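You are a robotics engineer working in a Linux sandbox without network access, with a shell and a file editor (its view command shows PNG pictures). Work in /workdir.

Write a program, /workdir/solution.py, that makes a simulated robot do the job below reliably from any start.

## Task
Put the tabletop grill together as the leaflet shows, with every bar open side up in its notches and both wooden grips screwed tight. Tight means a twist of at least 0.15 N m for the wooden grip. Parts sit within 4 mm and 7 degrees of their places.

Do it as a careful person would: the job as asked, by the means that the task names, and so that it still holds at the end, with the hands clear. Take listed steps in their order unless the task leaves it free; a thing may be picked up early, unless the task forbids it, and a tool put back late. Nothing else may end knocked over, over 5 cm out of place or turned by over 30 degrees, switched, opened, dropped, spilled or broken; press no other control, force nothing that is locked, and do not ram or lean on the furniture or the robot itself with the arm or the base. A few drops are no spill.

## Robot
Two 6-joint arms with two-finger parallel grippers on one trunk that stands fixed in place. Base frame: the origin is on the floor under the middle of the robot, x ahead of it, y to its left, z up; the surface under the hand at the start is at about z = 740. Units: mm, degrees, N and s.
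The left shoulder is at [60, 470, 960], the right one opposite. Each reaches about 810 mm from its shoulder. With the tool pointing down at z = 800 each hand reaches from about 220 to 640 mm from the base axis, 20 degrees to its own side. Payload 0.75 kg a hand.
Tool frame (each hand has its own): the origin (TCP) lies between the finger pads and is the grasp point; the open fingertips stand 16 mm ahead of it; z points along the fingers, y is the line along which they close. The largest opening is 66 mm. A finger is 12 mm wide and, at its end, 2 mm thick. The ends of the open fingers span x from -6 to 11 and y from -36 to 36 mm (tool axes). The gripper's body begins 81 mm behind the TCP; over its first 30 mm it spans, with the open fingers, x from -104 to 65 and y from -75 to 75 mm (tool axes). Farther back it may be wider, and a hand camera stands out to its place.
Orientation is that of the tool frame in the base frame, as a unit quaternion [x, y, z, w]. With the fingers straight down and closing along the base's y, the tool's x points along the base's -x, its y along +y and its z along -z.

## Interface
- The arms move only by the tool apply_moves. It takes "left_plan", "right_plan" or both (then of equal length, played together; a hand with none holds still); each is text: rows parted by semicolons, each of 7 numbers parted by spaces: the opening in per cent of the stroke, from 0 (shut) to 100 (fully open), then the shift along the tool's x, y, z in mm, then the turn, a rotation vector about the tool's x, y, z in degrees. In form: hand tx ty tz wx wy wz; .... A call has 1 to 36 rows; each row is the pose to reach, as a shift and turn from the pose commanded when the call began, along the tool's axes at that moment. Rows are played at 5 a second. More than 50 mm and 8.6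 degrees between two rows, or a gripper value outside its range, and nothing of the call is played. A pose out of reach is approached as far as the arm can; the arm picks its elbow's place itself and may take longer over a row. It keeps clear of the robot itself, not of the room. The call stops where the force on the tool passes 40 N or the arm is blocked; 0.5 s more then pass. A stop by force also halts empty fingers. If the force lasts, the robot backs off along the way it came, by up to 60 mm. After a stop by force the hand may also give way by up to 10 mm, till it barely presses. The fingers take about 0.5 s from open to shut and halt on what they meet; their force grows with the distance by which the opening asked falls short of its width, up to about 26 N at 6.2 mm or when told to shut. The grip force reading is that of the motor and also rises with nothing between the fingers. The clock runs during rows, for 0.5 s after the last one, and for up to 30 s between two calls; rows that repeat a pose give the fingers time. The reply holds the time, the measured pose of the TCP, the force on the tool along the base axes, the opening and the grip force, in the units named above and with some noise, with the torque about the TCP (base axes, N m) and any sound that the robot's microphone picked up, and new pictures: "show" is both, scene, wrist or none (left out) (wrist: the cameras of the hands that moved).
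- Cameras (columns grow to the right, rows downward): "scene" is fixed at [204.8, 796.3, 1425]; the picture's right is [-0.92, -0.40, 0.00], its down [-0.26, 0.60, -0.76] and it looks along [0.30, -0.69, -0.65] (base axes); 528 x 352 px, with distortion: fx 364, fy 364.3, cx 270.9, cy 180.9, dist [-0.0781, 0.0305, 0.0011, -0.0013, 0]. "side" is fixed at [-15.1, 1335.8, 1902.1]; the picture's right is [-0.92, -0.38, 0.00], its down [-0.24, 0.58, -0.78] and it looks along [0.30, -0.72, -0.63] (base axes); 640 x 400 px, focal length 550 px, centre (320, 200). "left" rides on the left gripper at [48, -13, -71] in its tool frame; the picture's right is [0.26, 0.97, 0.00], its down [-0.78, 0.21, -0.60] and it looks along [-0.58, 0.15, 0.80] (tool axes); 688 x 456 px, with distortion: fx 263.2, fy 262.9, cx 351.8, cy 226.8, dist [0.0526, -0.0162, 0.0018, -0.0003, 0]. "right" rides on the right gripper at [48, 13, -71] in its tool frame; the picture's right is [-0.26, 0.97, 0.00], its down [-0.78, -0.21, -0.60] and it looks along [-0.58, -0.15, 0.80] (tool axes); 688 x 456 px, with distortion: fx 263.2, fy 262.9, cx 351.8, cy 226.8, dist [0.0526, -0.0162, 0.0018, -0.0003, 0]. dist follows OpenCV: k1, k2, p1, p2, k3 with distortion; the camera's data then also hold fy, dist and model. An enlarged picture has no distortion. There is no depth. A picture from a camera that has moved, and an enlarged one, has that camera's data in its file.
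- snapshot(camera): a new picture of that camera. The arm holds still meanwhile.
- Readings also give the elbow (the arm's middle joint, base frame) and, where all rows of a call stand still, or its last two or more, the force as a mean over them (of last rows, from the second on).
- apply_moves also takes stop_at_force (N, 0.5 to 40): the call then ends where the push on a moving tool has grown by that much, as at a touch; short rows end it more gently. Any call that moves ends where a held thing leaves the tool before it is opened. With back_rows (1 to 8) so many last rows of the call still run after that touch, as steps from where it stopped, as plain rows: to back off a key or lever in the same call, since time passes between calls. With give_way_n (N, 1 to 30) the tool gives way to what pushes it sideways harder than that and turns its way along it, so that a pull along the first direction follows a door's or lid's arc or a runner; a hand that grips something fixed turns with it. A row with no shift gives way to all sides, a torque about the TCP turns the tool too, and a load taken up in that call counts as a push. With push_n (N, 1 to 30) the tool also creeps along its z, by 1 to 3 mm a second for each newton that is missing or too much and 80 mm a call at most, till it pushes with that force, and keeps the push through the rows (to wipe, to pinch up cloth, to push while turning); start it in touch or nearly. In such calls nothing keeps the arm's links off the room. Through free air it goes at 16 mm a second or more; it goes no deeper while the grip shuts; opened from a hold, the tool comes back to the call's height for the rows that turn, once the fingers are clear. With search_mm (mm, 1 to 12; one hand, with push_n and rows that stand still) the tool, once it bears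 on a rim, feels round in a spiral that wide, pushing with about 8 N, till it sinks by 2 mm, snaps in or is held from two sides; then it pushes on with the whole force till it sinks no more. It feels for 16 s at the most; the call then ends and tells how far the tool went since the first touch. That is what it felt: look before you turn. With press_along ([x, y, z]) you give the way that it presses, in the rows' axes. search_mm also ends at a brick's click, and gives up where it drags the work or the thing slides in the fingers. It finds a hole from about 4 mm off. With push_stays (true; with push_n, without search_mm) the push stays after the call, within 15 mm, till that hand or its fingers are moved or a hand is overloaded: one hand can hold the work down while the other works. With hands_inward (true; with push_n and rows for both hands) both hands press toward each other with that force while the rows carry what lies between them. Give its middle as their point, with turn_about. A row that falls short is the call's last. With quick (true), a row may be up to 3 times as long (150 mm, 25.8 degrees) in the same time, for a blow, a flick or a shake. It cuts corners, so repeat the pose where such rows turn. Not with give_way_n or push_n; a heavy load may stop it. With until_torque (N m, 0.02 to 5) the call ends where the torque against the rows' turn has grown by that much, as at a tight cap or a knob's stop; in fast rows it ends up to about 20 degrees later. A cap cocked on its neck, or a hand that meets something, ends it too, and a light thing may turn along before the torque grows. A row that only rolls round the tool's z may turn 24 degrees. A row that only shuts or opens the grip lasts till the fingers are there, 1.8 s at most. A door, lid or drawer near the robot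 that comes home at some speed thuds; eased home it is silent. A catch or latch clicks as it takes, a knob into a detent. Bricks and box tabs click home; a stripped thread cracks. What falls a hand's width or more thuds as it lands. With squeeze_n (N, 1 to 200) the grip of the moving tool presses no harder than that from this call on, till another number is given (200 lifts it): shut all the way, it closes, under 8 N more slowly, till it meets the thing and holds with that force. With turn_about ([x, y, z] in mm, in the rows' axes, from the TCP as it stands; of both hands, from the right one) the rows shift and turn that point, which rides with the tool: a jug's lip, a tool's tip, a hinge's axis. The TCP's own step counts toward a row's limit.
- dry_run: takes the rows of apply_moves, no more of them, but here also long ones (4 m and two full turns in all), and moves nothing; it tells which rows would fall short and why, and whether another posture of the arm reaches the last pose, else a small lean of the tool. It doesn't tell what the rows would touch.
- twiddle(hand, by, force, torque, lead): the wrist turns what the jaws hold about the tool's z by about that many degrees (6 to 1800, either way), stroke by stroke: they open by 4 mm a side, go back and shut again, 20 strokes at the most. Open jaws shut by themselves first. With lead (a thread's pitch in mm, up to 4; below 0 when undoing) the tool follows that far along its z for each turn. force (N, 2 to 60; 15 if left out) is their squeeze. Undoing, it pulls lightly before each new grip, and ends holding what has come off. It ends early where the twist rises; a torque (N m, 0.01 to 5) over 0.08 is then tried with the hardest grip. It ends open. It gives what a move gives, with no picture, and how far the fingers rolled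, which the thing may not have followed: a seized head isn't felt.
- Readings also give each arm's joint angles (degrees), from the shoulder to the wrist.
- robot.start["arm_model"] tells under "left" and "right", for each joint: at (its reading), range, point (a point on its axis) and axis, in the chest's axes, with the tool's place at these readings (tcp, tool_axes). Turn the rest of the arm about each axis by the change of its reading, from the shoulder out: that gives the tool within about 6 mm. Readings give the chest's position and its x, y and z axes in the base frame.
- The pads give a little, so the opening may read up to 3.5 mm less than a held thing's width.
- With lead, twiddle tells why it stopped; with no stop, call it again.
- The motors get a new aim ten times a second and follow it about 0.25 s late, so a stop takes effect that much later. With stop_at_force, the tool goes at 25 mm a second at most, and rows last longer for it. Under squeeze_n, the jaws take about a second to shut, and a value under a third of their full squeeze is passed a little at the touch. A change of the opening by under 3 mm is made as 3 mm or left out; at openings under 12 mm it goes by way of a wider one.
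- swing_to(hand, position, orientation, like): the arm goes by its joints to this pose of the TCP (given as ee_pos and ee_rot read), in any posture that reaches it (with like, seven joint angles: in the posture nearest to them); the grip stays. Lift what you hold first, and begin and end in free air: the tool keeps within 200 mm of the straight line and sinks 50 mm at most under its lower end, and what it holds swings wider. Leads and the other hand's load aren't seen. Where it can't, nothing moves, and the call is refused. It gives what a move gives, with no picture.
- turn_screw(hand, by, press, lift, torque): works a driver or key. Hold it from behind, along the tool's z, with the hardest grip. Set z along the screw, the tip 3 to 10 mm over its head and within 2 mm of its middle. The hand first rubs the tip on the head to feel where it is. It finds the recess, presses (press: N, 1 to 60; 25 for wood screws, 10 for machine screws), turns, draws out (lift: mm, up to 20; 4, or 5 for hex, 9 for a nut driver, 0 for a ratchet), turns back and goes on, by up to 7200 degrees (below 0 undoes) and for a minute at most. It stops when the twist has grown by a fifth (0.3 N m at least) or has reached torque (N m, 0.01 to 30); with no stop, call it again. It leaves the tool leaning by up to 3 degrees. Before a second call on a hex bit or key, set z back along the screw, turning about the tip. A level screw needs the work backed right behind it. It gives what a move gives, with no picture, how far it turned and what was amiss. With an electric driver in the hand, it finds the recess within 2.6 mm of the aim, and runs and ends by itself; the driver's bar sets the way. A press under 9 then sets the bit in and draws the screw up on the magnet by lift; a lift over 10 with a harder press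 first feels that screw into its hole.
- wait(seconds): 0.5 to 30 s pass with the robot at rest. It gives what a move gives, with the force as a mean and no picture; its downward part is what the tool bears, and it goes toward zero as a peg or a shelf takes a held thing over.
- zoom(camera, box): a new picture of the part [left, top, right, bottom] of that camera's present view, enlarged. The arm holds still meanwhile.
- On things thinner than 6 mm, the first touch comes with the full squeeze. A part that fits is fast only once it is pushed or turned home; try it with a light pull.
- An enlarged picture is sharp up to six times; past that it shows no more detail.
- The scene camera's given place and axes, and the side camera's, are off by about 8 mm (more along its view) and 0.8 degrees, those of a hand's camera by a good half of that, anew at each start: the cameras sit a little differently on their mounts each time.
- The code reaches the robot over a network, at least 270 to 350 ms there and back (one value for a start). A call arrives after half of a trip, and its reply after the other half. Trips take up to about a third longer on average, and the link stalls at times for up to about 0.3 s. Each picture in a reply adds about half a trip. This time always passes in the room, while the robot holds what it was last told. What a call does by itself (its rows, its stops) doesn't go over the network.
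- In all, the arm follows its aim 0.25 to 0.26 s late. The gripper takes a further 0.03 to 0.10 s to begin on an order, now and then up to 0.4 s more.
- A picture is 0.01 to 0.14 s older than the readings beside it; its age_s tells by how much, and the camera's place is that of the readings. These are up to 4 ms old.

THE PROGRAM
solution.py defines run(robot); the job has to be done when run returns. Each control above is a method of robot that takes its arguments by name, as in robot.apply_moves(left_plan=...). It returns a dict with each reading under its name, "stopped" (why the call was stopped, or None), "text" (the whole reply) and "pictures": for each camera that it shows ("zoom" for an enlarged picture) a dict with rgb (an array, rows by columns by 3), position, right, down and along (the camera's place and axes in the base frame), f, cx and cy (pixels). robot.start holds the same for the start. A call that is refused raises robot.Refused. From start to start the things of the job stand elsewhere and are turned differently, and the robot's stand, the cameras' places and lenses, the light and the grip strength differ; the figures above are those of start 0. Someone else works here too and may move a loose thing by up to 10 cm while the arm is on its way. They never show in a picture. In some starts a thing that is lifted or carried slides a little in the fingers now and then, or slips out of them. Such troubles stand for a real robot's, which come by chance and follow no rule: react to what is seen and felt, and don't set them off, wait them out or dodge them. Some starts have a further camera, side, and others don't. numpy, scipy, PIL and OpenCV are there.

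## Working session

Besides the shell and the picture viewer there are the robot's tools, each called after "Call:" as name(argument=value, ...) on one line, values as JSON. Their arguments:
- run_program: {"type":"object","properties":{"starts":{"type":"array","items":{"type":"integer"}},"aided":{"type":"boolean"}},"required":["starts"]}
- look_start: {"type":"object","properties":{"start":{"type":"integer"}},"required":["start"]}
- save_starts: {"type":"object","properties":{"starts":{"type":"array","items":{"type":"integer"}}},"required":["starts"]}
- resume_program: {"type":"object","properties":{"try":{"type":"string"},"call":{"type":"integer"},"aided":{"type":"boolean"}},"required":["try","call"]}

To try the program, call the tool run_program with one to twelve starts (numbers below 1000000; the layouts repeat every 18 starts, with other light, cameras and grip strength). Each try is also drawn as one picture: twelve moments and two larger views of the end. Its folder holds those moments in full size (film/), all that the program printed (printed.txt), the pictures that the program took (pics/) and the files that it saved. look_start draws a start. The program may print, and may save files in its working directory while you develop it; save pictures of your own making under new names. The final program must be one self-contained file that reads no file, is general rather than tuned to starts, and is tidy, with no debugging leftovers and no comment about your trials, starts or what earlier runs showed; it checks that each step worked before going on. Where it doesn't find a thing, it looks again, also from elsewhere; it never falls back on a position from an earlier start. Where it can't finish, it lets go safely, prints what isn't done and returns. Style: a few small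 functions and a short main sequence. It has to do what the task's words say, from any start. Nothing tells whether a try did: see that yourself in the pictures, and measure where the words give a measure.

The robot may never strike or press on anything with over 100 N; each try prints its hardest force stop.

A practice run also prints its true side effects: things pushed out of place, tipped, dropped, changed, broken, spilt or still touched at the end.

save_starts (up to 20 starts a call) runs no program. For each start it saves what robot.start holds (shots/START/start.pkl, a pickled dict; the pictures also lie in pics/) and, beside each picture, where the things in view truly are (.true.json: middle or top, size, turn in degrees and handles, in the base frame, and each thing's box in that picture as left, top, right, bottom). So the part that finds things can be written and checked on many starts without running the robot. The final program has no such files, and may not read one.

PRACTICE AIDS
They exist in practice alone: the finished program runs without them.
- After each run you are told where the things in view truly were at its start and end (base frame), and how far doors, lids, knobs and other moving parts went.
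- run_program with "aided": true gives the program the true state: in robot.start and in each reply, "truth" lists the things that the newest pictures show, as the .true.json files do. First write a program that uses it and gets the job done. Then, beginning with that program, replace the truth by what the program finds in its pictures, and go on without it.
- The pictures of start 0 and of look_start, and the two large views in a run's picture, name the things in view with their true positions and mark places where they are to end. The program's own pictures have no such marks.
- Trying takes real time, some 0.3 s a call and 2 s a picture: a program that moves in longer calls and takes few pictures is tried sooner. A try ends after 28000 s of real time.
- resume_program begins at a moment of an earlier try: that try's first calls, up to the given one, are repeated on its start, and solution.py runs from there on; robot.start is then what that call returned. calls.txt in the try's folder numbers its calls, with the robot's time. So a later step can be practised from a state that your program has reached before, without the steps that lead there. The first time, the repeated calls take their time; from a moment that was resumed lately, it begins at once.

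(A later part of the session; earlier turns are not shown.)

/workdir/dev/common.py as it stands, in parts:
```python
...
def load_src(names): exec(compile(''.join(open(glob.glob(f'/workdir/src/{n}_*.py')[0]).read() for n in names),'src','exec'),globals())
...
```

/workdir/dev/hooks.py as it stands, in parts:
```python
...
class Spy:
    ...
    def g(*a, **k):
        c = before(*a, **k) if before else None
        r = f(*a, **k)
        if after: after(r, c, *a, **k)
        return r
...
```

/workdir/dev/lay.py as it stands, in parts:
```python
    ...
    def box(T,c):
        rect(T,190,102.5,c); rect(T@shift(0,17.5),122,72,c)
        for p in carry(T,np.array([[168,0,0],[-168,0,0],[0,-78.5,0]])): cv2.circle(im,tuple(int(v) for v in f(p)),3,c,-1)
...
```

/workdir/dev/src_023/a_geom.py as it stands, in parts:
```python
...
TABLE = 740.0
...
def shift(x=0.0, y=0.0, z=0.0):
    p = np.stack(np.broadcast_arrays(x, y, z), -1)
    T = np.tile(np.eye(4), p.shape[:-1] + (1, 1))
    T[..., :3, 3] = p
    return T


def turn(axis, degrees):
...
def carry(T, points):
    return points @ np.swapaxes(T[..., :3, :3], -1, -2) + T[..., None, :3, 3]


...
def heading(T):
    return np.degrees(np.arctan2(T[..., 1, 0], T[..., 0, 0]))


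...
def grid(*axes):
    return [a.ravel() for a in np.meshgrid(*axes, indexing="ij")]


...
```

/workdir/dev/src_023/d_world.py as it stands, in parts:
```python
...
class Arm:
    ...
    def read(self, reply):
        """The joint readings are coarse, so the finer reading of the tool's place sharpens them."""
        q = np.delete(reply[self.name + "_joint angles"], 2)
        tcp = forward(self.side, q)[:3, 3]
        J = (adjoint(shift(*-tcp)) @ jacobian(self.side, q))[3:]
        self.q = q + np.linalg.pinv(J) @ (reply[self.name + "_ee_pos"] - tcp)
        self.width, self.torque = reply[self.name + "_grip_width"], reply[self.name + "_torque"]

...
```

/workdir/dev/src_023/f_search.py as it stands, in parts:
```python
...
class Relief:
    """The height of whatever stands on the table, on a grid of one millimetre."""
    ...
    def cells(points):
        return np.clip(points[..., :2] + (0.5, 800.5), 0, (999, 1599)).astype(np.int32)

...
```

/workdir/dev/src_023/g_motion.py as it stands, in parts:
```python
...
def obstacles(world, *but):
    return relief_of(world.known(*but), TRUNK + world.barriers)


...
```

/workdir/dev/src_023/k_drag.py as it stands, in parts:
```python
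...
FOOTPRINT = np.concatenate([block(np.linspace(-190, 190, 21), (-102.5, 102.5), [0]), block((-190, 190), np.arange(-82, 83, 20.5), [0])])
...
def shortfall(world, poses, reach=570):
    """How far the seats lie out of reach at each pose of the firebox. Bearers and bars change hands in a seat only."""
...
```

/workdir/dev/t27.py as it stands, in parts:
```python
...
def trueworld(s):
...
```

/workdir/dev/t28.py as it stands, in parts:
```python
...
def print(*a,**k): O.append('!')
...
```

Call:
run_program(starts=[54,57,60,63,64,68,69,71])

```text
start 54: the program ran to its end; ended at 2018 s after 1247 calls; force stops 0; side effects: none; picture: runs/023_start54/film.png
truly, at the start (base frame, mm): grill firebox middle [519.0, 34.0, 787.0], turned -177.0 degrees; grill bar middle [562.0, 484.0, 761.0], turned -105.0 degrees; grill bar middle [554.0, 455.0, 761.0], turned -105.0 degrees; grill bar middle [546.0, 426.0, 761.0], turned -105.0 degrees; grill bar middle [538.0, 397.0, 761.0], turned -105.0 degrees; grill bar middle [530.0, 368.0, 761.0], turned -105.0 degrees; grill bar middle [522.0, 339.0, 761.0], turned -105.0 degrees; grill bar middle [514.0, 310.0, 761.0], turned -105.0 degrees; notched bearer middle [517.0, -157.0, 766.0], turned -6.0 degrees; notched bearer middle [513.0, -195.0, 766.0], turned -6.0 degrees; grease gutter middle [509.0, -237.0, 756.0], turned -6.0 degrees; coal pan middle [441.0, -309.0, 767.0], turned -6.0 degrees; grease cup middle [569.0, -317.0, 765.0], turned -96.0 degrees; wooden grip middle [628.0, -298.0, 773.0], turned -96.0 degrees; wooden grip middle [623.0, -348.0, 773.0], turned -96.0 degrees; grill parts board middle [507.0, -251.0, 750.0], turned -96.0 degrees
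truly, at the end (base frame, mm): grill firebox middle [397.0, 68.0, 787.0], turned -139.0 degrees; grill bar middle [474.0, 115.0, 846.0], turned -139.0 degrees; grill bar middle [360.0, 17.0, 845.0], turned -139.0 degrees; grill bar middle [383.0, 37.0, 845.0], turned -139.0 degrees; grill bar middle [405.0, 56.0, 846.0], turned -139.0 degrees; grill bar middle [428.0, 76.0, 846.0], turned -139.0 degrees; grill bar middle [451.0, 95.0, 846.0], turned -139.0 degrees; grill bar middle [338.0, -3.0, 845.0], turned -139.0 degrees; notched bearer middle [439.0, 17.0, 832.0], turned 41.0 degrees; notched bearer middle [374.0, 93.0, 830.0], turned 41.0 degrees; grease gutter middle [351.0, 122.0, 825.0], turned 41.0 degrees; coal pan middle [408.0, 57.0, 808.0], turned -140.0 degrees; grease cup middle [347.0, 127.0, 774.0], turned -57.0 degrees; wooden grip middle [270.0, -42.0, 782.0], turned 26.0 degrees; wooden grip middle [524.0, 178.0, 786.0], turned 14.0 degrees; grill bar board middle [537.0, 393.0, 751.0], turned -105.0 degrees
A step failed: the wooden grip does not go in
A step failed: the fingers have slid off the wooden grip
A step failed: the fingers have slid off the wooden grip
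Not done: wooden grip

start 57: the program ran to its end; ended at 1667 s after 909 calls; force stops 0; side effects: none; picture: runs/023_start57/film.png
truly, at the start (base frame, mm): grill firebox middle [616.0, 85.0, 787.0], turned -90.0 degrees; grill bar middle [500.0, 545.0, 755.0], turned 69.0 degrees; grill bar middle [523.0, 483.0, 761.0], turned -97.0 degrees; grill bar middle [520.0, 453.0, 761.0], turned -97.0 degrees; grill bar middle [516.0, 423.0, 761.0], turned -97.0 degrees; grill bar middle [513.0, 394.0, 761.0], turned -97.0 degrees; grill bar middle [510.0, 364.0, 761.0], turned -97.0 degrees; grill bar middle [506.0, 334.0, 761.0], turned -97.0 degrees; notched bearer middle [542.0, -154.0, 766.0], turned -2.0 degrees; notched bearer middle [540.0, -192.0, 766.0], turned -2.0 degrees; grease gutter middle [539.0, -234.0, 756.0], turned -2.0 degrees; coal pan middle [463.0, -353.0, 767.0], turned 139.0 degrees; grease cup middle [604.0, -310.0, 765.0], turned -92.0 degrees; wooden grip middle [724.0, -276.0, 754.0], turned 169.0 degrees; wooden grip middle [660.0, -337.0, 773.0], turned -92.0 degrees; grill parts board middle [538.0, -248.0, 750.0], turned -92.0 degrees
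truly, at the end (base frame, mm): grill firebox middle [442.0, 76.0, 787.0], turned -94.0 degrees; grill bar middle [454.0, -15.0, 845.0], turned -94.0 degrees; grill bar middle [456.0, 15.0, 845.0], turned 86.0 degrees; grill bar middle [461.0, 75.0, 845.0], turned -94.0 degrees; grill bar middle [466.0, 165.0, 845.0], turned -94.0 degrees; grill bar middle [465.0, 135.0, 845.0], turned -94.0 degrees; grill bar middle [463.0, 105.0, 845.0], turned -94.0 degrees; grill bar middle [457.0, 45.0, 845.0], turned -94.0 degrees; notched bearer middle [509.0, 71.0, 830.0], turned 86.0 degrees; notched bearer middle [410.0, 79.0, 830.0], turned 86.0 degrees; grease gutter middle [372.0, 81.0, 826.0], turned 86.0 degrees; coal pan middle [459.0, 75.0, 808.0], turned -94.0 degrees; grease cup middle [363.0, 82.0, 776.0], turned -146.0 degrees; wooden grip middle [430.0, -92.0, 784.0], turned -141.0 degrees; wooden grip middle [454.0, 243.0, 784.0], turned 162.0 degrees; grill bar board middle [516.0, 424.0, 751.0], turned -97.0 degrees
A step failed: stopped in row 12 (right hand): the held thing left the tool; the commanded pose is now the measured one
A step failed: no wooden grip can be brought to its place
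A step failed: no wooden grip can be brought to its place
A step failed: no wooden grip can be brought to its place
A step failed: no wooden grip can be brought to its place
A step failed: no wooden grip can be brought to its place
A step failed: no wooden grip can be brought to its place
A step failed: no wooden grip can be brought to its place
A step failed: no wooden grip can be brought to its place
A step failed: no wooden grip can be brought to its place
The grill is put together.

start 60: the program ran to its end; ended at 1749 s after 954 calls; force stops 0; side effects: none; picture: runs/023_start60/film.png
truly, at the start (base frame, mm): grill firebox middle [428.0, -60.0, 787.0], turned 6.0 degrees; grill bar middle [328.0, 393.0, 761.0], turned -93.0 degrees; grill bar middle [326.0, 363.0, 761.0], turned -93.0 degrees; grill bar middle [325.0, 333.0, 761.0], turned -93.0 degrees; grill bar middle [323.0, 303.0, 761.0], turned -93.0 degrees; grill bar middle [322.0, 273.0, 761.0], turned -93.0 degrees; grill bar middle [320.0, 243.0, 761.0], turned -93.0 degrees; grill bar middle [318.0, 213.0, 761.0], turned -93.0 degrees; notched bearer middle [410.0, -258.0, 766.0], turned -2.0 degrees; notched bearer middle [409.0, -296.0, 766.0], turned -2.0 degrees; grease gutter middle [408.0, -338.0, 756.0], turned -2.0 degrees; coal pan middle [345.0, -414.0, 767.0], turned -2.0 degrees; grease cup middle [473.0, -414.0, 765.0], turned -92.0 degrees; wooden grip middle [531.0, -391.0, 773.0], turned -92.0 degrees; wooden grip middle [529.0, -441.0, 773.0], turned -92.0 degrees; grill bar board middle [323.0, 303.0, 751.0], turned -93.0 degrees
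truly, at the end (base frame, mm): grill firebox middle [392.0, -27.0, 787.0], turned -50.0 degrees; grill bar middle [406.0, -15.0, 845.0], turned 130.0 degrees; grill bar middle [348.0, 54.0, 845.0], turned 130.0 degrees; grill bar middle [367.0, 31.0, 845.0], turned 130.0 degrees; grill bar middle [387.0, 8.0, 845.0], turned 130.0 degrees; grill bar middle [425.0, -38.0, 845.0], turned 130.0 degrees; grill bar middle [463.0, -85.0, 845.0], turned 130.0 degrees; grill bar middle [444.0, -61.0, 845.0], turned 130.0 degrees; notched bearer middle [444.0, 17.0, 830.0], turned 130.0 degrees; notched bearer middle [367.0, -47.0, 830.0], turned 130.0 degrees; grease gutter middle [338.0, -70.0, 826.0], turned -50.0 degrees; coal pan middle [406.0, -15.0, 808.0], turned -50.0 degrees; grease cup middle [332.0, -76.0, 776.0], turned -56.0 degrees; wooden grip middle [285.0, 103.0, 784.0], turned -66.0 degrees; wooden grip middle [499.0, -156.0, 784.0], turned -125.0 degrees; grill parts board middle [407.0, -354.0, 750.0], turned -92.0 degrees
A step failed: the fingers shut to 0.0 mm on the grease gutter
A step failed: the hand does not get over the bar
The grill is put together.

start 63: the program ran to its end; ended at 1363 s after 729 calls; force stops 0; side effects: none; picture: runs/023_start63/film.png
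truly, at the start (base frame, mm): grill firebox middle [415.0, -10.0, 787.0], turned -90.0 degrees; grill bar middle [499.0, 453.0, 746.0], turned -78.0 degrees; grill bar middle [455.0, 375.0, 761.0], turned -87.0 degrees; grill bar middle [456.0, 345.0, 761.0], turned -87.0 degrees; grill bar middle [458.0, 315.0, 761.0], turned -87.0 degrees; grill bar middle [460.0, 285.0, 761.0], turned -87.0 degrees; grill bar middle [462.0, 255.0, 761.0], turned -87.0 degrees; grill bar middle [464.0, 225.0, 761.0], turned -87.0 degrees; notched bearer middle [395.0, -257.0, 766.0], turned -2.0 degrees; notched bearer middle [394.0, -295.0, 766.0], turned -2.0 degrees; grease gutter middle [392.0, -337.0, 756.0], turned -2.0 degrees; coal pan middle [330.0, -413.0, 767.0], turned -2.0 degrees; grease cup middle [458.0, -413.0, 765.0], turned -92.0 degrees; wooden grip middle [516.0, -390.0, 773.0], turned -92.0 degrees; wooden grip middle [514.0, -440.0, 773.0], turned -92.0 degrees; grill parts board middle [392.0, -351.0, 750.0], turned -92.0 degrees
truly, at the end (base frame, mm): grill firebox middle [415.0, -10.0, 787.0], turned -90.0 degrees; grill bar middle [434.0, 80.0, 846.0], turned 90.0 degrees; grill bar middle [434.0, 20.0, 846.0], turned 90.0 degrees; grill bar middle [433.0, 50.0, 846.0], turned -90.0 degrees; grill bar middle [434.0, -10.0, 846.0], turned -90.0 degrees; grill bar middle [435.0, -40.0, 846.0], turned 90.0 degrees; grill bar middle [433.0, -70.0, 846.0], turned -90.0 degrees; grill bar middle [434.0, -100.0, 846.0], turned -90.0 degrees; notched bearer middle [483.0, -10.0, 830.0], turned 90.0 degrees; notched bearer middle [383.0, -10.0, 830.0], turned 90.0 degrees; grease gutter middle [346.0, -9.0, 826.0], turned -90.0 degrees; coal pan middle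 [433.0, -10.0, 808.0], turned -90.0 degrees; grease cup middle [337.0, -9.0, 776.0], turned 86.0 degrees; wooden grip middle [415.0, -178.0, 784.0], turned -16.0 degrees; wooden grip middle [416.0, 158.0, 784.0], turned -59.0 degrees; grill parts board middle [392.0, -352.0, 750.0], turned -92.0 degrees
The grill is put together.

start 64: the program ran to its end; ended at 1595 s after 851 calls; force stops 0; side effects: none; picture: runs/023_start64/film.png
truly, at the start (base frame, mm): grill firebox middle [557.0, 84.0, 787.0], turned -91.0 degrees; grill bar middle [606.0, 511.0, 761.0], turned -96.0 degrees; grill bar middle [603.0, 481.0, 761.0], turned -96.0 degrees; grill bar middle [600.0, 451.0, 761.0], turned -96.0 degrees; grill bar middle [596.0, 421.0, 761.0], turned -96.0 degrees; grill bar middle [593.0, 392.0, 761.0], turned -96.0 degrees; grill bar middle [590.0, 362.0, 761.0], turned -96.0 degrees; grill bar middle [586.0, 332.0, 761.0], turned -96.0 degrees; notched bearer middle [543.0, -160.0, 766.0], turned 3.0 degrees; notched bearer middle [546.0, -198.0, 766.0], turned 3.0 degrees; grease gutter middle [548.0, -240.0, 756.0], turned 3.0 degrees; coal pan middle [493.0, -321.0, 767.0], turned 3.0 degrees; grease cup middle [620.0, -310.0, 765.0], turned -87.0 degrees; wooden grip middle [676.0, -281.0, 773.0], turned -87.0 degrees; wooden grip middle [674.0, -348.0, 762.0], turned 135.0 degrees; grill bar board middle [596.0, 421.0, 751.0], turned -96.0 degrees
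truly, at the end (base frame, mm): grill firebox middle [426.0, 70.0, 787.0], turned -98.0 degrees; grill bar middle [439.0, 39.0, 846.0], turned -97.0 degrees; grill bar middle [435.0, 9.0, 846.0], turned -97.0 degrees; grill bar middle [432.0, -21.0, 846.0], turned -97.0 degrees; grill bar middle [449.0, 98.0, 846.0], turned -97.0 degrees; grill bar middle [443.0, 68.0, 846.0], turned -97.0 degrees; grill bar middle [451.0, 128.0, 846.0], turned -97.0 degrees; grill bar middle [572.0, 286.0, 746.0], turned -97.0 degrees; notched bearer middle [493.0, 62.0, 830.0], turned 82.0 degrees; notched bearer middle [393.0, 75.0, 831.0], turned 82.0 degrees; grease gutter middle [356.0, 81.0, 826.0], turned 82.0 degrees; coal pan middle [445.0, 69.0, 808.0], turned -98.0 degrees; grease cup middle [349.0, 81.0, 776.0], turned -60.0 degrees; wooden grip middle [448.0, 237.0, 784.0], turned -95.0 degrees; wooden grip middle [403.0, -96.0, 784.0], turned 8.0 degrees
A step failed: the wooden grip has moved
A step failed: the wooden grip has moved
A step failed: no wooden grip can be brought to its place
A step failed: no wooden grip can be brought to its place
A step failed: the wooden grip has moved
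A step failed: no wooden grip can be brought to its place
A step failed: stopped in row 6 (left hand): the held thing left the tool; the commanded pose is now the measured one
A step failed: no bar can be brought to its place
A step failed: no bar can be brought to its place
A step failed: no bar can be brought to its place
A step failed: no bar can be brought to its place
A step failed: no bar can be brought to its place
A step failed: no bar can be brought to its place
Not done: bar

start 68: the program ran to its end; ended at 1785 s after 985 calls; force stops 0; side effects: none; picture: runs/023_start68/film.png
truly, at the start (base frame, mm): grill firebox middle [465.0, -132.0, 787.0], turned -178.0 degrees; grill bar middle [436.0, 325.0, 761.0], turned -113.0 degrees; grill bar middle [424.0, 297.0, 761.0], turned -113.0 degrees; grill bar middle [412.0, 270.0, 761.0], turned -113.0 degrees; grill bar middle [401.0, 242.0, 761.0], turned -113.0 degrees; grill bar middle [389.0, 215.0, 761.0], turned -113.0 degrees; grill bar middle [377.0, 187.0, 761.0], turned -113.0 degrees; grill bar middle [365.0, 159.0, 761.0], turned -113.0 degrees; notched bearer middle [473.0, -294.0, 766.0], turned -4.0 degrees; notched bearer middle [470.0, -332.0, 766.0], turned -4.0 degrees; grease gutter middle [467.0, -374.0, 756.0], turned -4.0 degrees; coal pan middle [402.0, -448.0, 767.0], turned -4.0 degrees; grease cup middle [522.0, -432.0, 765.0], turned 153.0 degrees; wooden grip middle [589.0, -432.0, 773.0], turned -94.0 degrees; wooden grip middle [513.0, -492.0, 762.0], turned -97.0 degrees; grill parts board middle [466.0, -388.0, 750.0], turned -94.0 degrees
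truly, at the end (base frame, mm): grill firebox middle [406.0, -63.0, 787.0], turned 137.0 degrees; grill bar middle [394.0, -76.0, 846.0], turned 138.0 degrees; grill bar middle [416.0, -96.0, 846.0], turned 138.0 degrees; grill bar middle [460.0, -137.0, 846.0], turned 138.0 degrees; grill bar middle [438.0, -116.0, 846.0], turned 138.0 degrees; grill bar middle [372.0, -55.0, 846.0], turned 138.0 degrees; grill bar middle [328.0, -15.0, 846.0], turned 138.0 degrees; grill bar middle [350.0, -35.0, 846.0], turned -42.0 degrees; notched bearer middle [361.0, -113.0, 830.0], turned 137.0 degrees; notched bearer middle [427.0, -39.0, 831.0], turned -43.0 degrees; grease gutter middle [454.0, -10.0, 826.0], turned 137.0 degrees; coal pan middle [394.0, -76.0, 808.0], turned 137.0 degrees; grease cup middle [459.0, -6.0, 776.0], turned -124.0 degrees; wooden grip middle [529.0, -177.0, 784.0], turned -127.0 degrees; wooden grip middle [282.0, 50.0, 784.0], turned -3.0 degrees; grill parts board middle [465.0, -392.0, 750.0], turned -95.0 degrees
The grill is put together.

start 69: the program ran to its end; ended at 1607 s after 847 calls; force stops 0; side effects: none; picture: runs/023_start69/film.png
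truly, at the start (base frame, mm): grill firebox middle [465.0, -10.0, 787.0], turned -90.0 degrees; grill bar middle [555.0, 444.0, 752.0], turned 91.0 degrees; grill bar middle [458.0, 397.0, 761.0], turned -99.0 degrees; grill bar middle [453.0, 367.0, 761.0], turned -99.0 degrees; grill bar middle [448.0, 337.0, 761.0], turned -99.0 degrees; grill bar middle [444.0, 308.0, 761.0], turned -99.0 degrees; grill bar middle [439.0, 278.0, 761.0], turned -99.0 degrees; grill bar middle [435.0, 249.0, 761.0], turned -99.0 degrees; notched bearer middle [443.0, -257.0, 766.0], turned 3.0 degrees; notched bearer middle [445.0, -295.0, 766.0], turned 3.0 degrees; grease gutter middle [447.0, -337.0, 756.0], turned 3.0 degrees; coal pan middle [360.0, -444.0, 767.0], turned 177.0 degrees; grease cup middle [518.0, -408.0, 765.0], turned -87.0 degrees; wooden grip middle [574.0, -380.0, 773.0], turned -87.0 degrees; wooden grip middle [576.0, -475.0, 756.0], turned 172.0 degrees; grill parts board middle [447.0, -351.0, 750.0], turned -87.0 degrees
truly, at the end (base frame, mm): grill firebox middle [398.0, -6.0, 787.0], turned -91.0 degrees; grill bar middle [555.0, 445.0, 752.0], turned 90.0 degrees; grill bar middle [415.0, -97.0, 846.0], turned 89.0 degrees; grill bar middle [415.0, -67.0, 846.0], turned 89.0 degrees; grill bar middle [415.0, -7.0, 846.0], turned -91.0 degrees; grill bar middle [418.0, 23.0, 846.0], turned -91.0 degrees; grill bar middle [418.0, 53.0, 846.0], turned -91.0 degrees; grill bar middle [415.0, -37.0, 846.0], turned -91.0 degrees; notched bearer middle [466.0, -8.0, 830.0], turned 89.0 degrees; notched bearer middle [366.0, -6.0, 830.0], turned 89.0 degrees; grease gutter middle [328.0, -4.0, 826.0], turned -91.0 degrees; coal pan middle [416.0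, -7.0, 808.0], turned 89.0 degrees; grease cup middle [319.0, -3.0, 776.0], turned -115.0 degrees; wooden grip middle [402.0, 162.0, 784.0], turned -136.0 degrees; wooden grip middle [394.0, -174.0, 784.0], turned 20.0 degrees; grill parts board middle [448.0, -351.0, 750.0], turned -87.0 degrees
A step failed: no bar can be brought to its place
A step failed: no bar can be brought to its place
A step failed: no bar can be brought to its place
A step failed: no bar can be brought to its place
A step failed: no bar can be brought to its place
A step failed: no bar can be brought to its place
Not done: bar

start 71: the program ran to its end; ended at 1505 s after 837 calls; force stops 0; side effects: none; picture: runs/023_start71/film.png
truly, at the start (base frame, mm): grill firebox middle [467.0, 137.0, 787.0], turned -91.0 degrees; grill bar middle [387.0, 567.0, 761.0], turned -77.0 degrees; grill bar middle [393.0, 538.0, 761.0], turned -77.0 degrees; grill bar middle [400.0, 509.0, 761.0], turned -77.0 degrees; grill bar middle [406.0, 479.0, 761.0], turned -77.0 degrees; grill bar middle [413.0, 450.0, 761.0], turned -77.0 degrees; grill bar middle [419.0, 421.0, 761.0], turned -77.0 degrees; grill bar middle [426.0, 391.0, 761.0], turned -77.0 degrees; notched bearer middle [461.0, -101.0, 766.0], turned -3.0 degrees; notched bearer middle [459.0, -139.0, 766.0], turned -3.0 degrees; grease gutter middle [457.0, -181.0, 756.0], turned -3.0 degrees; coal pan middle [354.0, -290.0, 767.0], turned 173.0 degrees; grease cup middle [517.0, -286.0, 765.0], turned -73.0 degrees; wooden grip middle [579.0, -237.0, 773.0], turned -93.0 degrees; wooden grip middle [559.0, -414.0, 754.0], turned -96.0 degrees; grill bar board middle [406.0, 479.0, 751.0], turned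 -77.0 degrees
truly, at the end (base frame, mm): grill firebox middle [348.0, 151.0, 787.0], turned -97.0 degrees; grill bar middle [355.0, 59.0, 845.0], turned -97.0 degrees; grill bar middle [359.0, 89.0, 845.0], turned -97.0 degrees; grill bar middle [366.0, 148.0, 845.0], turned -97.0 degrees; grill bar middle [376.0, 238.0, 845.0], turned -97.0 degrees; grill bar middle [372.0, 208.0, 845.0], turned -97.0 degrees; grill bar middle [369.0, 178.0, 845.0], turned -97.0 degrees; grill bar middle [361.0, 119.0, 845.0], turned -97.0 degrees; notched bearer middle [415.0, 143.0, 830.0], turned 83.0 degrees; notched bearer middle [316.0, 154.0, 830.0], turned 83.0 degrees; grease gutter middle [279.0, 160.0, 826.0], turned -97.0 degrees; coal pan middle [367.0, 150.0, 808.0], turned 83.0 degrees; grease cup middle [270.0, 159.0, 776.0], turned -4.0 degrees; wooden grip middle [367.0, 318.0, 784.0], turned -83.0 degrees; wooden grip middle [329.0, -16.0, 784.0], turned -126.0 degrees; grill bar board middle [406.0, 480.0, 751.0], turned -77.0 degrees
A step failed: the firebox has moved
The grill is put together.
```

```bash
cd /workdir; for s in 54 57 60 64 69 71; do echo "== $s"; grep -n "TROUBLE\|STOPPED\|DRAGGED\|edge\|REEX\|SCREWED\|PUT_BACK\|FIND" runs/023_start$s/log.txt | cut -c1-170 | awk '{k=$0; sub(/^[0-9]+:/,"",k); if(k!=p) print; p=k}'; done
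```

```text
== 54
25:[  26    48] FIND pan3 (np.float64(506.9874112897567), np.float64(-251.72332666383988))
26:[  26    48] FIND cup4 (np.float64(506.9874112897567), np.float64(-251.72332666383988))
27:[  26    48] FIND gutter5 (np.float64(506.9874112897567), np.float64(-251.72332666383988))
70:[  38   108] edge 293.43720308815256
92:[  61   152] DRAGGED [461.34  23.65] -164.6 short 252.50064723530227
109:[  78   181] DRAGGED [455.39  47.44] -157.9 short 188.7883840986501
131:[ 100   216] DRAGGED [399.28  68.23] -139.3 short 0.0
870:[ 745  1294] STOPPED apply_moves stopped in row 6 (right hand): the torque grew by the amount asked; the commanded pose is now the measured one
877:[ 749  1298] SCREWED True
929:[ 797  1367] TROUBLE the wooden grip does not go in
978:[ 852  1474] STOPPED apply_moves stopped in row 10 (left hand): the torque grew by the amount asked; the commanded pose is now the measured one
985:[ 856  1478] SCREWED True
1001:[ 874  1502] STOPPED apply_moves stopped in row 2 (left hand): the torque grew by the amount asked; the commanded pose is now the measured one
1008:[ 878  1506] SCREWED True
1016:[ 885  1515] REEXAMINE bar10 3 c=[455.1  94.1 847.3] yaw=-50.0 tilt=1.3 seat1 [ 0.17 -1.23 -0.43 -0.91  0.41  0.51]
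1032:[ 905  1544] STOPPED apply_moves stopped in row 2 (left hand): the torque grew by the amount asked; the commanded pose is now the measured one
1039:[ 909  1548] SCREWED True
1056:[ 928  1573] STOPPED apply_moves stopped in row 2 (left hand): the torque grew by the amount asked; the commanded pose is now the measured one
1063:[ 932  1578] SCREWED True
1084:[ 955  1608] STOPPED apply_moves stopped in row 2 (left hand): the torque grew by the amount asked; the commanded pose is now the measured one
1091:[ 959  1612] SCREWED True
1099:[ 966  1621] REEXAMINE bar10 3 c=[455.   93.9 847.4] yaw=-49.9 tilt=1.2 seat1 [ 0.16 -1.15 -0.35 -0.87  0.22  0.65]
1117:[ 987  1650] STOPPED apply_moves stopped in row 2 (left hand): the torque grew by the amount asked; the commanded pose is now the measured one
1124:[ 991  1654] SCREWED True
1147:[1016  1686] STOPPED apply_moves stopped in row 2 (left hand): the torque grew by the amount asked; the commanded pose is now the measured one
1154:[1020  1690] SCREWED True
1177:[1045  1722] STOPPED apply_moves stopped in row 2 (left hand): the torque grew by the amount asked; the commanded pose is now the measured one
1184:[1049  1726] SCREWED True
1192:[1056  1735] REEXAMINE bar10 3 c=[454.9  93.9 847.5] yaw=-49.8 tilt=1.1 seat1 [ 0.12 -1.06 -0.24 -0.85  0.09  0.74]
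1212:[1080  1768] STOPPED apply_moves stopped in row 2 (left hand): the torque grew by the amount asked; the commanded pose is now the measured one
1219:[1084  1773] SCREWED True
1242:[1109  1808] STOPPED apply_moves stopped in row 2 (left hand): the torque grew by the amount asked; the commanded pose is now the measured one
1249:[1113  1813] SCREWED True
1272:[1138  1849] STOPPED apply_moves stopped in row 2 (left hand): the torque grew by the amount asked; the commanded pose is now the measured one
1275:[1138  1849] TROUBLE the fingers have slid off the wooden grip
1290:[1156  1878] STOPPED apply_moves stopped in row 2 (left hand): the torque grew by the amount asked; the commanded pose is now the measured one
1297:[1160  1882] SCREWED True
1305:[1167  1891] REEXAMINE bar10 3 c=[454.8  93.8 847.6] yaw=-49.7 tilt=1.1 seat1 [ 0.15 -1.02 -0.2  -0.85 -0.02  0.84]
1325:[1191  1928] STOPPED apply_moves stopped in row 2 (left hand): the torque grew by the amount asked; the commanded pose is now the measured one
1332:[1195  1933] TROUBLE the fingers have slid off the wooden grip
1346:[1212  1956] STOPPED apply_moves stopped in row 2 (left hand): the torque grew by the amount asked; the commanded pose is now the measured one
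1353:[1216  1960] SCREWED True
1366:[1230  1982] REEXAMINE grip16 1 c=[270.5 -42.3 784.3] yaw=70.5 tilt=0.4 seat1 [-0.32 -0.15  0.01 -0.71 -0.08  0.41]
== 57
25:[  26    49] FIND pan3 (np.float64(541.3614723043943), np.float64(-249.43946504284295))
26:[  26    49] FIND cup4 (np.float64(541.3614723043943), np.float64(-249.43946504284295))
27:[  26    49] FIND gutter5 (np.float64(541.3614723043943), np.float64(-249.43946504284295))
28:[  26    49] FIND bar14 (np.float64(518.3165624889432), np.float64(421.2623482463954))
29:[  26    49] FIND grip16 (np.float64(541.0975953842893), np.float64(-249.52078264177896))
94:[  50   142] edge 345.4246112942425
119:[  75   183] DRAGGED [582.08  98.38] -80.6 short 504.87047895749953
141:[  97   216] DRAGGED [542.52  82.25] -77.8 short 327.139438567217
161:[ 117   247] DRAGGED [479.82  75.56] -80.3 short 80.10106937234337
182:[ 139   287] DRAGGED [445.55  73.89] -94.5 short 0.0
196:[ 151   317] STOPPED apply_moves stopped in row 12 (right hand): the held thing left the tool; the commanded pose is now the measured one
198:[ 151   317] TROUBLE stopped in row 12 (right hand): the held thing left the tool; the commanded pose is now the measured one
201:[ 154   323] FIND grip15 (np.float64(562.4860895657225), np.float64(-94.1629256522858))
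213:[ 161   336] TROUBLE no wooden grip can be brought to its place
462:[ 371   718] REEXAMINE grip15 3 c=[ 575.6 -173.1  762.9] yaw=-137.1 tilt=89.2
899:[ 756  1380] STOPPED apply_moves stopped in row 11 (left hand): the torque grew by the amount asked; the commanded pose is now the measured one
906:[ 760  1384] SCREWED True
1032:[ 888  1626] STOPPED apply_moves stopped in row 4 (right hand): the torque grew by the amount asked; the commanded pose is now the measured one
1039:[ 892  1630] SCREWED True
== 60
25:[  26    48] FIND pan3 (np.float64(406.2561377544693), np.float64(-349.7729308454011))
26:[  26    48] FIND cup4 (np.float64(406.2561377544693), np.float64(-349.7729308454011))
27:[  26    48] FIND gutter5 (np.float64(406.2561377544693), np.float64(-349.7729308454011))
70:[  38   106] edge 192.55450084656636
88:[  58   150] DRAGGED [413.63 -95.38] -5.7 short 123.87994582229953
104:[  74   180] DRAGGED [409.05 -61.14] -17.8 short 106.83665117011572
123:[  93   215] DRAGGED [423.22 -24.85] -31.6 short 99.24542010795767
141:[ 111   247] DRAGGED [436.44 -27.09] -36.3 short 93.00776089058627
158:[ 128   277] DRAGGED [392.7  -22.59] -50.0 short 0.0
290:[ 244   493] TROUBLE the fingers shut to 0.0 mm on the grease gutter
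291:[ 244   493] FIND gutter5 (np.float64(406.9167196032618), np.float64(-335.93615035436744))
837:[ 706  1285] TROUBLE the hand does not get over the bar
996:[ 862  1581] STOPPED apply_moves stopped in row 7 (left hand): the torque grew by the amount asked; the commanded pose is now the measured one
1003:[ 866  1585] SCREWED True
1062:[ 933  1710] STOPPED apply_moves stopped in row 10 (right hand): the torque grew by the amount asked; the commanded pose is now the measured one
1069:[ 937  1714] SCREWED True
== 64
25:[  26    48] FIND pan3 (np.float64(550.0985571412438), np.float64(-254.3691091414783))
26:[  26    48] FIND cup4 (np.float64(550.0985571412438), np.float64(-254.3691091414783))
27:[  26    48] FIND gutter5 (np.float64(550.0985571412438), np.float64(-254.3691091414783))
28:[  26    48] FIND grip16 (np.float64(551.1376460855502), np.float64(-249.93371131625904))
87:[  48   143] edge 343.7225962480012
107:[  69   186] DRAGGED [474.28  88.08] -90.1 short 26.635978092105802
130:[  92   223] DRAGGED [427.28  73.56] -97.4 short 0.0
256:[ 199   423] FIND grip16 (np.float64(407.34390919557944), np.float64(-223.72690234724712))
279:[ 211   454] TROUBLE the wooden grip has moved
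288:[ 215   471] TROUBLE the wooden grip has moved
290:[ 215   471] TROUBLE no wooden grip can be brought to its place
307:[ 222   500] TROUBLE the wooden grip has moved
309:[ 222   500] TROUBLE no wooden grip can be brought to its place
794:[ 638  1178] STOPPED apply_moves stopped in row 6 (left hand): the held thing left the tool; the commanded pose is now the measured one
796:[ 638  1178] TROUBLE stopped in row 6 (left hand): the held thing left the tool; the commanded pose is now the measured one
799:[ 641  1184] FIND bar8 (np.float64(527.0572428861194), np.float64(228.83359006972634))
810:[ 648  1196] TROUBLE no bar can be brought to its place
922:[ 755  1416] STOPPED apply_moves stopped in row 3 (right hand): the torque grew by the amount asked; the commanded pose is now the measured one
929:[ 759  1420] SCREWED True
981:[ 818  1536] STOPPED apply_moves stopped in row 10 (left hand): the torque grew by the amount asked; the commanded pose is now the measured one
988:[ 822  1540] SCREWED True
== 69
25:[  26    49] FIND pan3 (np.float64(450.53677243817424), np.float64(-350.6931588882043))
26:[  26    49] FIND cup4 (np.float64(450.53677243817424), np.float64(-350.6931588882043))
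27:[  26    49] FIND gutter5 (np.float64(450.53677243817424), np.float64(-350.6931588882043))
28:[  26    49] FIND bar14 (np.float64(450.8159427570981), np.float64(336.1423319366145))
29:[  26    49] FIND grip16 (np.float64(450.8080457653833), np.float64(-352.32536117417266))
99:[  55   160] edge 245.0906722086063
119:[  76   202] DRAGGED [400.41  -6.6 ] -90.9 short 0.0
157:[ 108   267] REEXAMINE bar12 3 c=[455.4 368.  760.5] yaw=171.1 tilt=1.5
480:[ 405   800] REEXAMINE bar14 3 c=[556.2 443.3 764.3] yaw=-178.6 tilt=175.2
826:[ 684  1271] TROUBLE no bar can be brought to its place
895:[ 751  1422] STOPPED apply_moves stopped in row 10 (left hand): the torque grew by the amount asked; the commanded pose is now the measured one
902:[ 755  1427] SCREWED True
952:[ 813  1546] STOPPED apply_moves stopped in row 3 (right hand): the torque grew by the amount asked; the commanded pose is now the measured one
959:[ 817  1550] SCREWED True
== 71
25:[  26    47] FIND pan3 (np.float64(453.481049096155), np.float64(-194.36459889617595))
26:[  26    47] FIND cup4 (np.float64(453.481049096155), np.float64(-194.36459889617595))
27:[  26    47] FIND gutter5 (np.float64(453.481049096155), np.float64(-194.36459889617595))
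28:[  26    47] FIND grip16 (np.float64(453.2894194265793), np.float64(-194.5845076572578))
110:[  67   183] edge 239.77311245900603
130:[  87   218] DRAGGED [383.09 138.19] -88.4 short 11.82581781590602
152:[ 109   250] DRAGGED [352.73 131.6 ] -93.3 short 0.0
364:[ 292   597] TROUBLE the firebox has moved
560:[ 474   905] REEXAMINE bar11 3 c=[392.5 509.9 760.3] yaw=12.8 tilt=1.5
894:[ 759  1352] STOPPED apply_moves stopped in row 5 (right hand): the torque grew by the amount asked; the commanded pose is now the measured one
901:[ 763  1356] SCREWED True
947:[ 816  1468] STOPPED apply_moves stopped in row 10 (left hand): the torque grew by the amount asked; the commanded pose is now the measured one
954:[ 820  1472] SCREWED True
```

View /workdir/runs/023_start54/film.png

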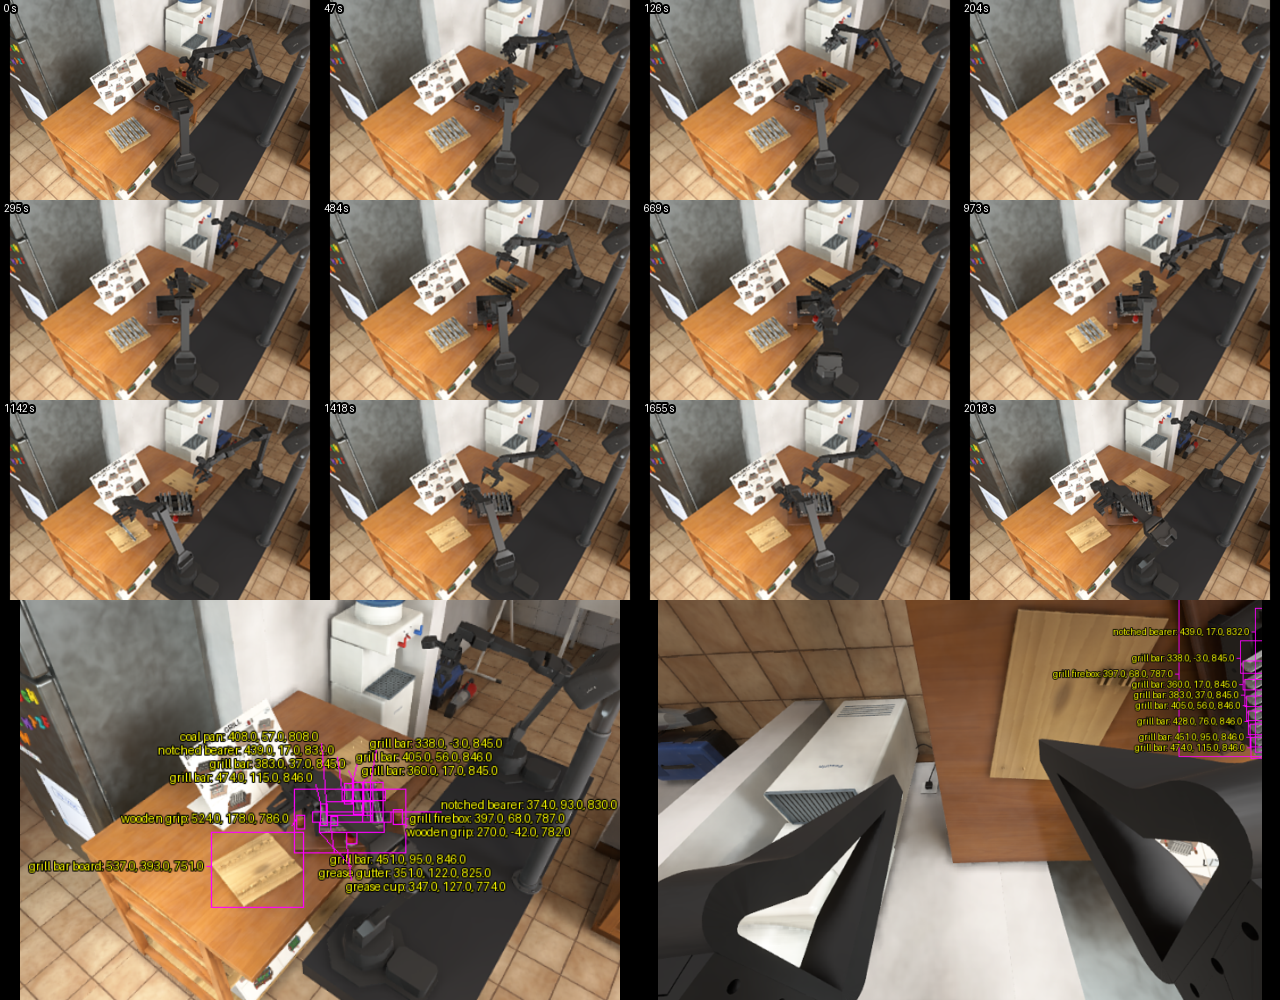

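```bash
cd /workdir/dev; cat lay.py; cat > t50.py <<'E'
exec(open('t27.py').read().split("if __name__=='__main__':\n    ims")[0]); load_src('l')
np.set_printoptions(precision=1,suppress=True,linewidth=200)
for s in map(int,sys.argv[1:]):
    w=trueworld(s); edge=w.table[:,0].min()
    taken = obstacles(w, w.box).maps[0] > TABLE
    gaps = ndimage.distance_transform_edt(~taken) - ndimage.distance_transform_edt(taken)
    x,y=grid(np.arange(300,600,5),np.arange(-200,250,5))
    print('layout',s,'edge',edge)
    for d in range(-100,101,10):
        P=shift(x,y,TABLE)@turn('z',heading(w.box.pose)+d)
        c=Relief.cells(carry(P,FOOTPRINT)); g=gaps[c[...,1],c[...,0]].min(-1)
        jut=edge-carry(P,FOOTPRINT)[...,0].min(-1); sh=shortfall(w,P)
        o=[]
        for J,G in((0,10),(15,5),(30,5),(60,5)):
            m=(jut<=J)&(g>=G)
            if m.any(): k=np.flatnonzero(m)[(sh-g*.01)[m].argmin()]; o.append(f"J{J}: sh {sh[k]:4.0f} at {x[k]},{y[k]} gap {g[k]:.0f} n={m.sum()}")
            else: o.append(f'J{J}: none')
        print(round(heading(w.box.pose)+d),' | '.join(o))
E
timeout 550 python3 t50.py 0
```

```text
exec(open('t12.py').read().split("if __name__")[0])
def top(s, extra=(), sc=.42):
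    W,H=int(1240*sc),int(760*sc); im=np.full((H,W,3),255,np.uint8)
    f=lambda p:np.stack([(620-p[...,1])*sc,(860-p[...,0])*sc],-1).round().astype(np.int32)
    M=marks(s)
    for side in(1,-1):
        for r,c in((580,(0,160,0)),(597,(190,190,190))): cv2.circle(im,tuple(int(v) for v in f(shoulder(side))),int(r*sc),c,1,cv2.LINE_AA)
    def rect(T,x,y,c): cv2.polylines(im,[f(carry(T,np.array([[-x,-y,0],[x,-y,0],[x,y,0],[-x,y,0.]])))],True,c,1,cv2.LINE_AA)
    def box(T,c):
        rect(T,190,102.5,c); rect(T@shift(0,17.5),122,72,c)
        for p in carry(T,np.array([[168,0,0],[-168,0,0],[0,-78.5,0]])): cv2.circle(im,tuple(int(v) for v in f(p)),3,c,-1)
    box(M[0][1],(0,0,0)); rect(M[1][1],160,112.5,(200,0,0)); rect(M[2][1],105,112.5,(0,0,200))
    for T,c in extra: box(T,c)
    for t in truths(s):
        if t['name'] in('wooden grip','grease cup','coal pan') or t['name']=='grill bar' and t['centre'][2]!=761: cv2.circle(im,tuple(int(v) for v in f(np.array(t['centre']))),4,(230,150,0) if t['name']=='wooden grip' else (120,120,120),-1)
    x=carry(M[0][1],FIREBOX.corners)[:,0].max()+70; y=M[0][1][1,3]; cv2.line(im,tuple(int(v) for v in f(np.array([x,y-210]))),tuple(int(v) for v in f(np.array([x,y+210]))),(200,0,200),2)
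    cv2.line(im,tuple(int(v) for v in f(np.array([200,620]))),tuple(int(v) for v in f(np.array([200,-620]))),(200,200,200),1)
    cv2.putText(im,str(s),(5,22),0,.8,(0,0,0),2); cv2.rectangle(im,(0,0),(W-1,H-1),(0,0,0)); return im
if __name__=='__main__': montage([top(s) for s in(0,3,4,6,7,8,10,12,14,17,2,15)],3)
layout 0 edge 295.0
-277 J0: sh    8 at 420,90 gap 11 n=64 | J15: sh    0 at 405,100 gap 6 n=157 | J30: sh    0 at 390,90 gap 19 n=176 | J60: sh    0 at 360,95 gap 22 n=219
-267 J0: sh    7 at 420,80 gap 10 n=2 | J15: sh    0 at 395,85 gap 13 n=30 | J30: sh    0 at 380,85 gap 17 n=45 | J60: sh    0 at 350,90 gap 20 n=81
-257 J0: none | J15: none | J30: none | J60: sh    0 at 385,85 gap 9 n=6
-247 J0: none | J15: none | J30: none | J60: none
-237 J0: none | J15: none | J30: none | J60: sh   99 at 425,90 gap 5 n=4
-227 J0: sh  360 at 500,80 gap 13 n=10 | J15: sh  293 at 485,75 gap 6 n=48 | J30: sh  245 at 470,75 gap 5 n=63 | J60: sh  184 at 440,80 gap 7 n=106
-217 J0: sh  398 at 510,60 gap 11 n=68 | J15: sh  352 at 495,60 gap 9 n=131 | J30: sh  313 at 480,60 gap 8 n=171 | J60: sh  253 at 450,65 gap 9 n=271
-207 J0: sh  410 at 515,40 gap 13 n=111 | J15: sh  355 at 500,35 gap 6 n=213 | J30: sh  311 at 485,35 gap 5 n=287 | J60: sh  253 at 455,40 gap 6 n=440
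-197 J0: sh  416 at 510,15 gap 14 n=247 | J15: sh  370 at 495,10 gap 8 n=399 | J30: sh  326 at 480,10 gap 6 n=502 | J60: sh  265 at 450,15 gap 8 n=712
-187 J0: sh  367 at 500,100 gap 68 n=438 | J15: sh  322 at 485,110 gap 63 n=617 | J30: sh  278 at 470,120 gap 55 n=733 | J60: sh  206 at 440,140 gap 38 n=964
-177 J0: sh  302 at 495,105 gap 48 n=415 | J15: sh  257 at 480,115 gap 37 n=572 | J30: sh  222 at 465,125 gap 26 n=668 | J60: sh  154 at 435,145 gap 7 n=860
-167 J0: sh  293 at 505,105 gap 26 n=200 | J15: sh  242 at 490,105 gap 23 n=314 | J30: sh  204 at 475,115 gap 12 n=379 | J60: sh  137 at 445,110 gap 8 n=509
-157 J0: sh  291 at 510,95 gap 12 n=72 | J15: sh  240 at 495,95 gap 5 n=132 | J30: sh  199 at 480,90 gap 5 n=164 | J60: sh  127 at 450,90 gap 8 n=230
-147 J0: sh  356 at 530,75 gap 11 n=7 | J15: sh  296 at 515,70 gap 8 n=28 | J30: sh  187 at 485,70 gap 5 n=30 | J60: sh  112 at 455,80 gap 5 n=39
-137 J0: none | J15: none | J30: none | J60: none
-127 J0: none | J15: none | J30: none | J60: none
-117 J0: none | J15: none | J30: none | J60: none
-107 J0: sh    5 at 450,90 gap 12 n=5 | J15: sh    0 at 440,90 gap 12 n=48 | J30: sh    0 at 420,95 gap 15 n=62 | J60: sh    0 at 395,100 gap 18 n=92
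-97 J0: sh    0 at 420,85 gap 16 n=64 | J15: sh    0 at 410,85 gap 19 n=157 | J30: sh    0 at 390,90 gap 19 n=176 | J60: sh    0 at 360,95 gap 22 n=219
-87 J0: sh    0 at 420,80 gap 10 n=2 | J15: sh    0 at 395,85 gap 13 n=30 | J30: sh    0 at 380,85 gap 17 n=45 | J60: sh    0 at 350,90 gap 20 n=81
-77 J0: none | J15: none | J30: none | J60: sh    0 at 385,85 gap 9 n=6
```

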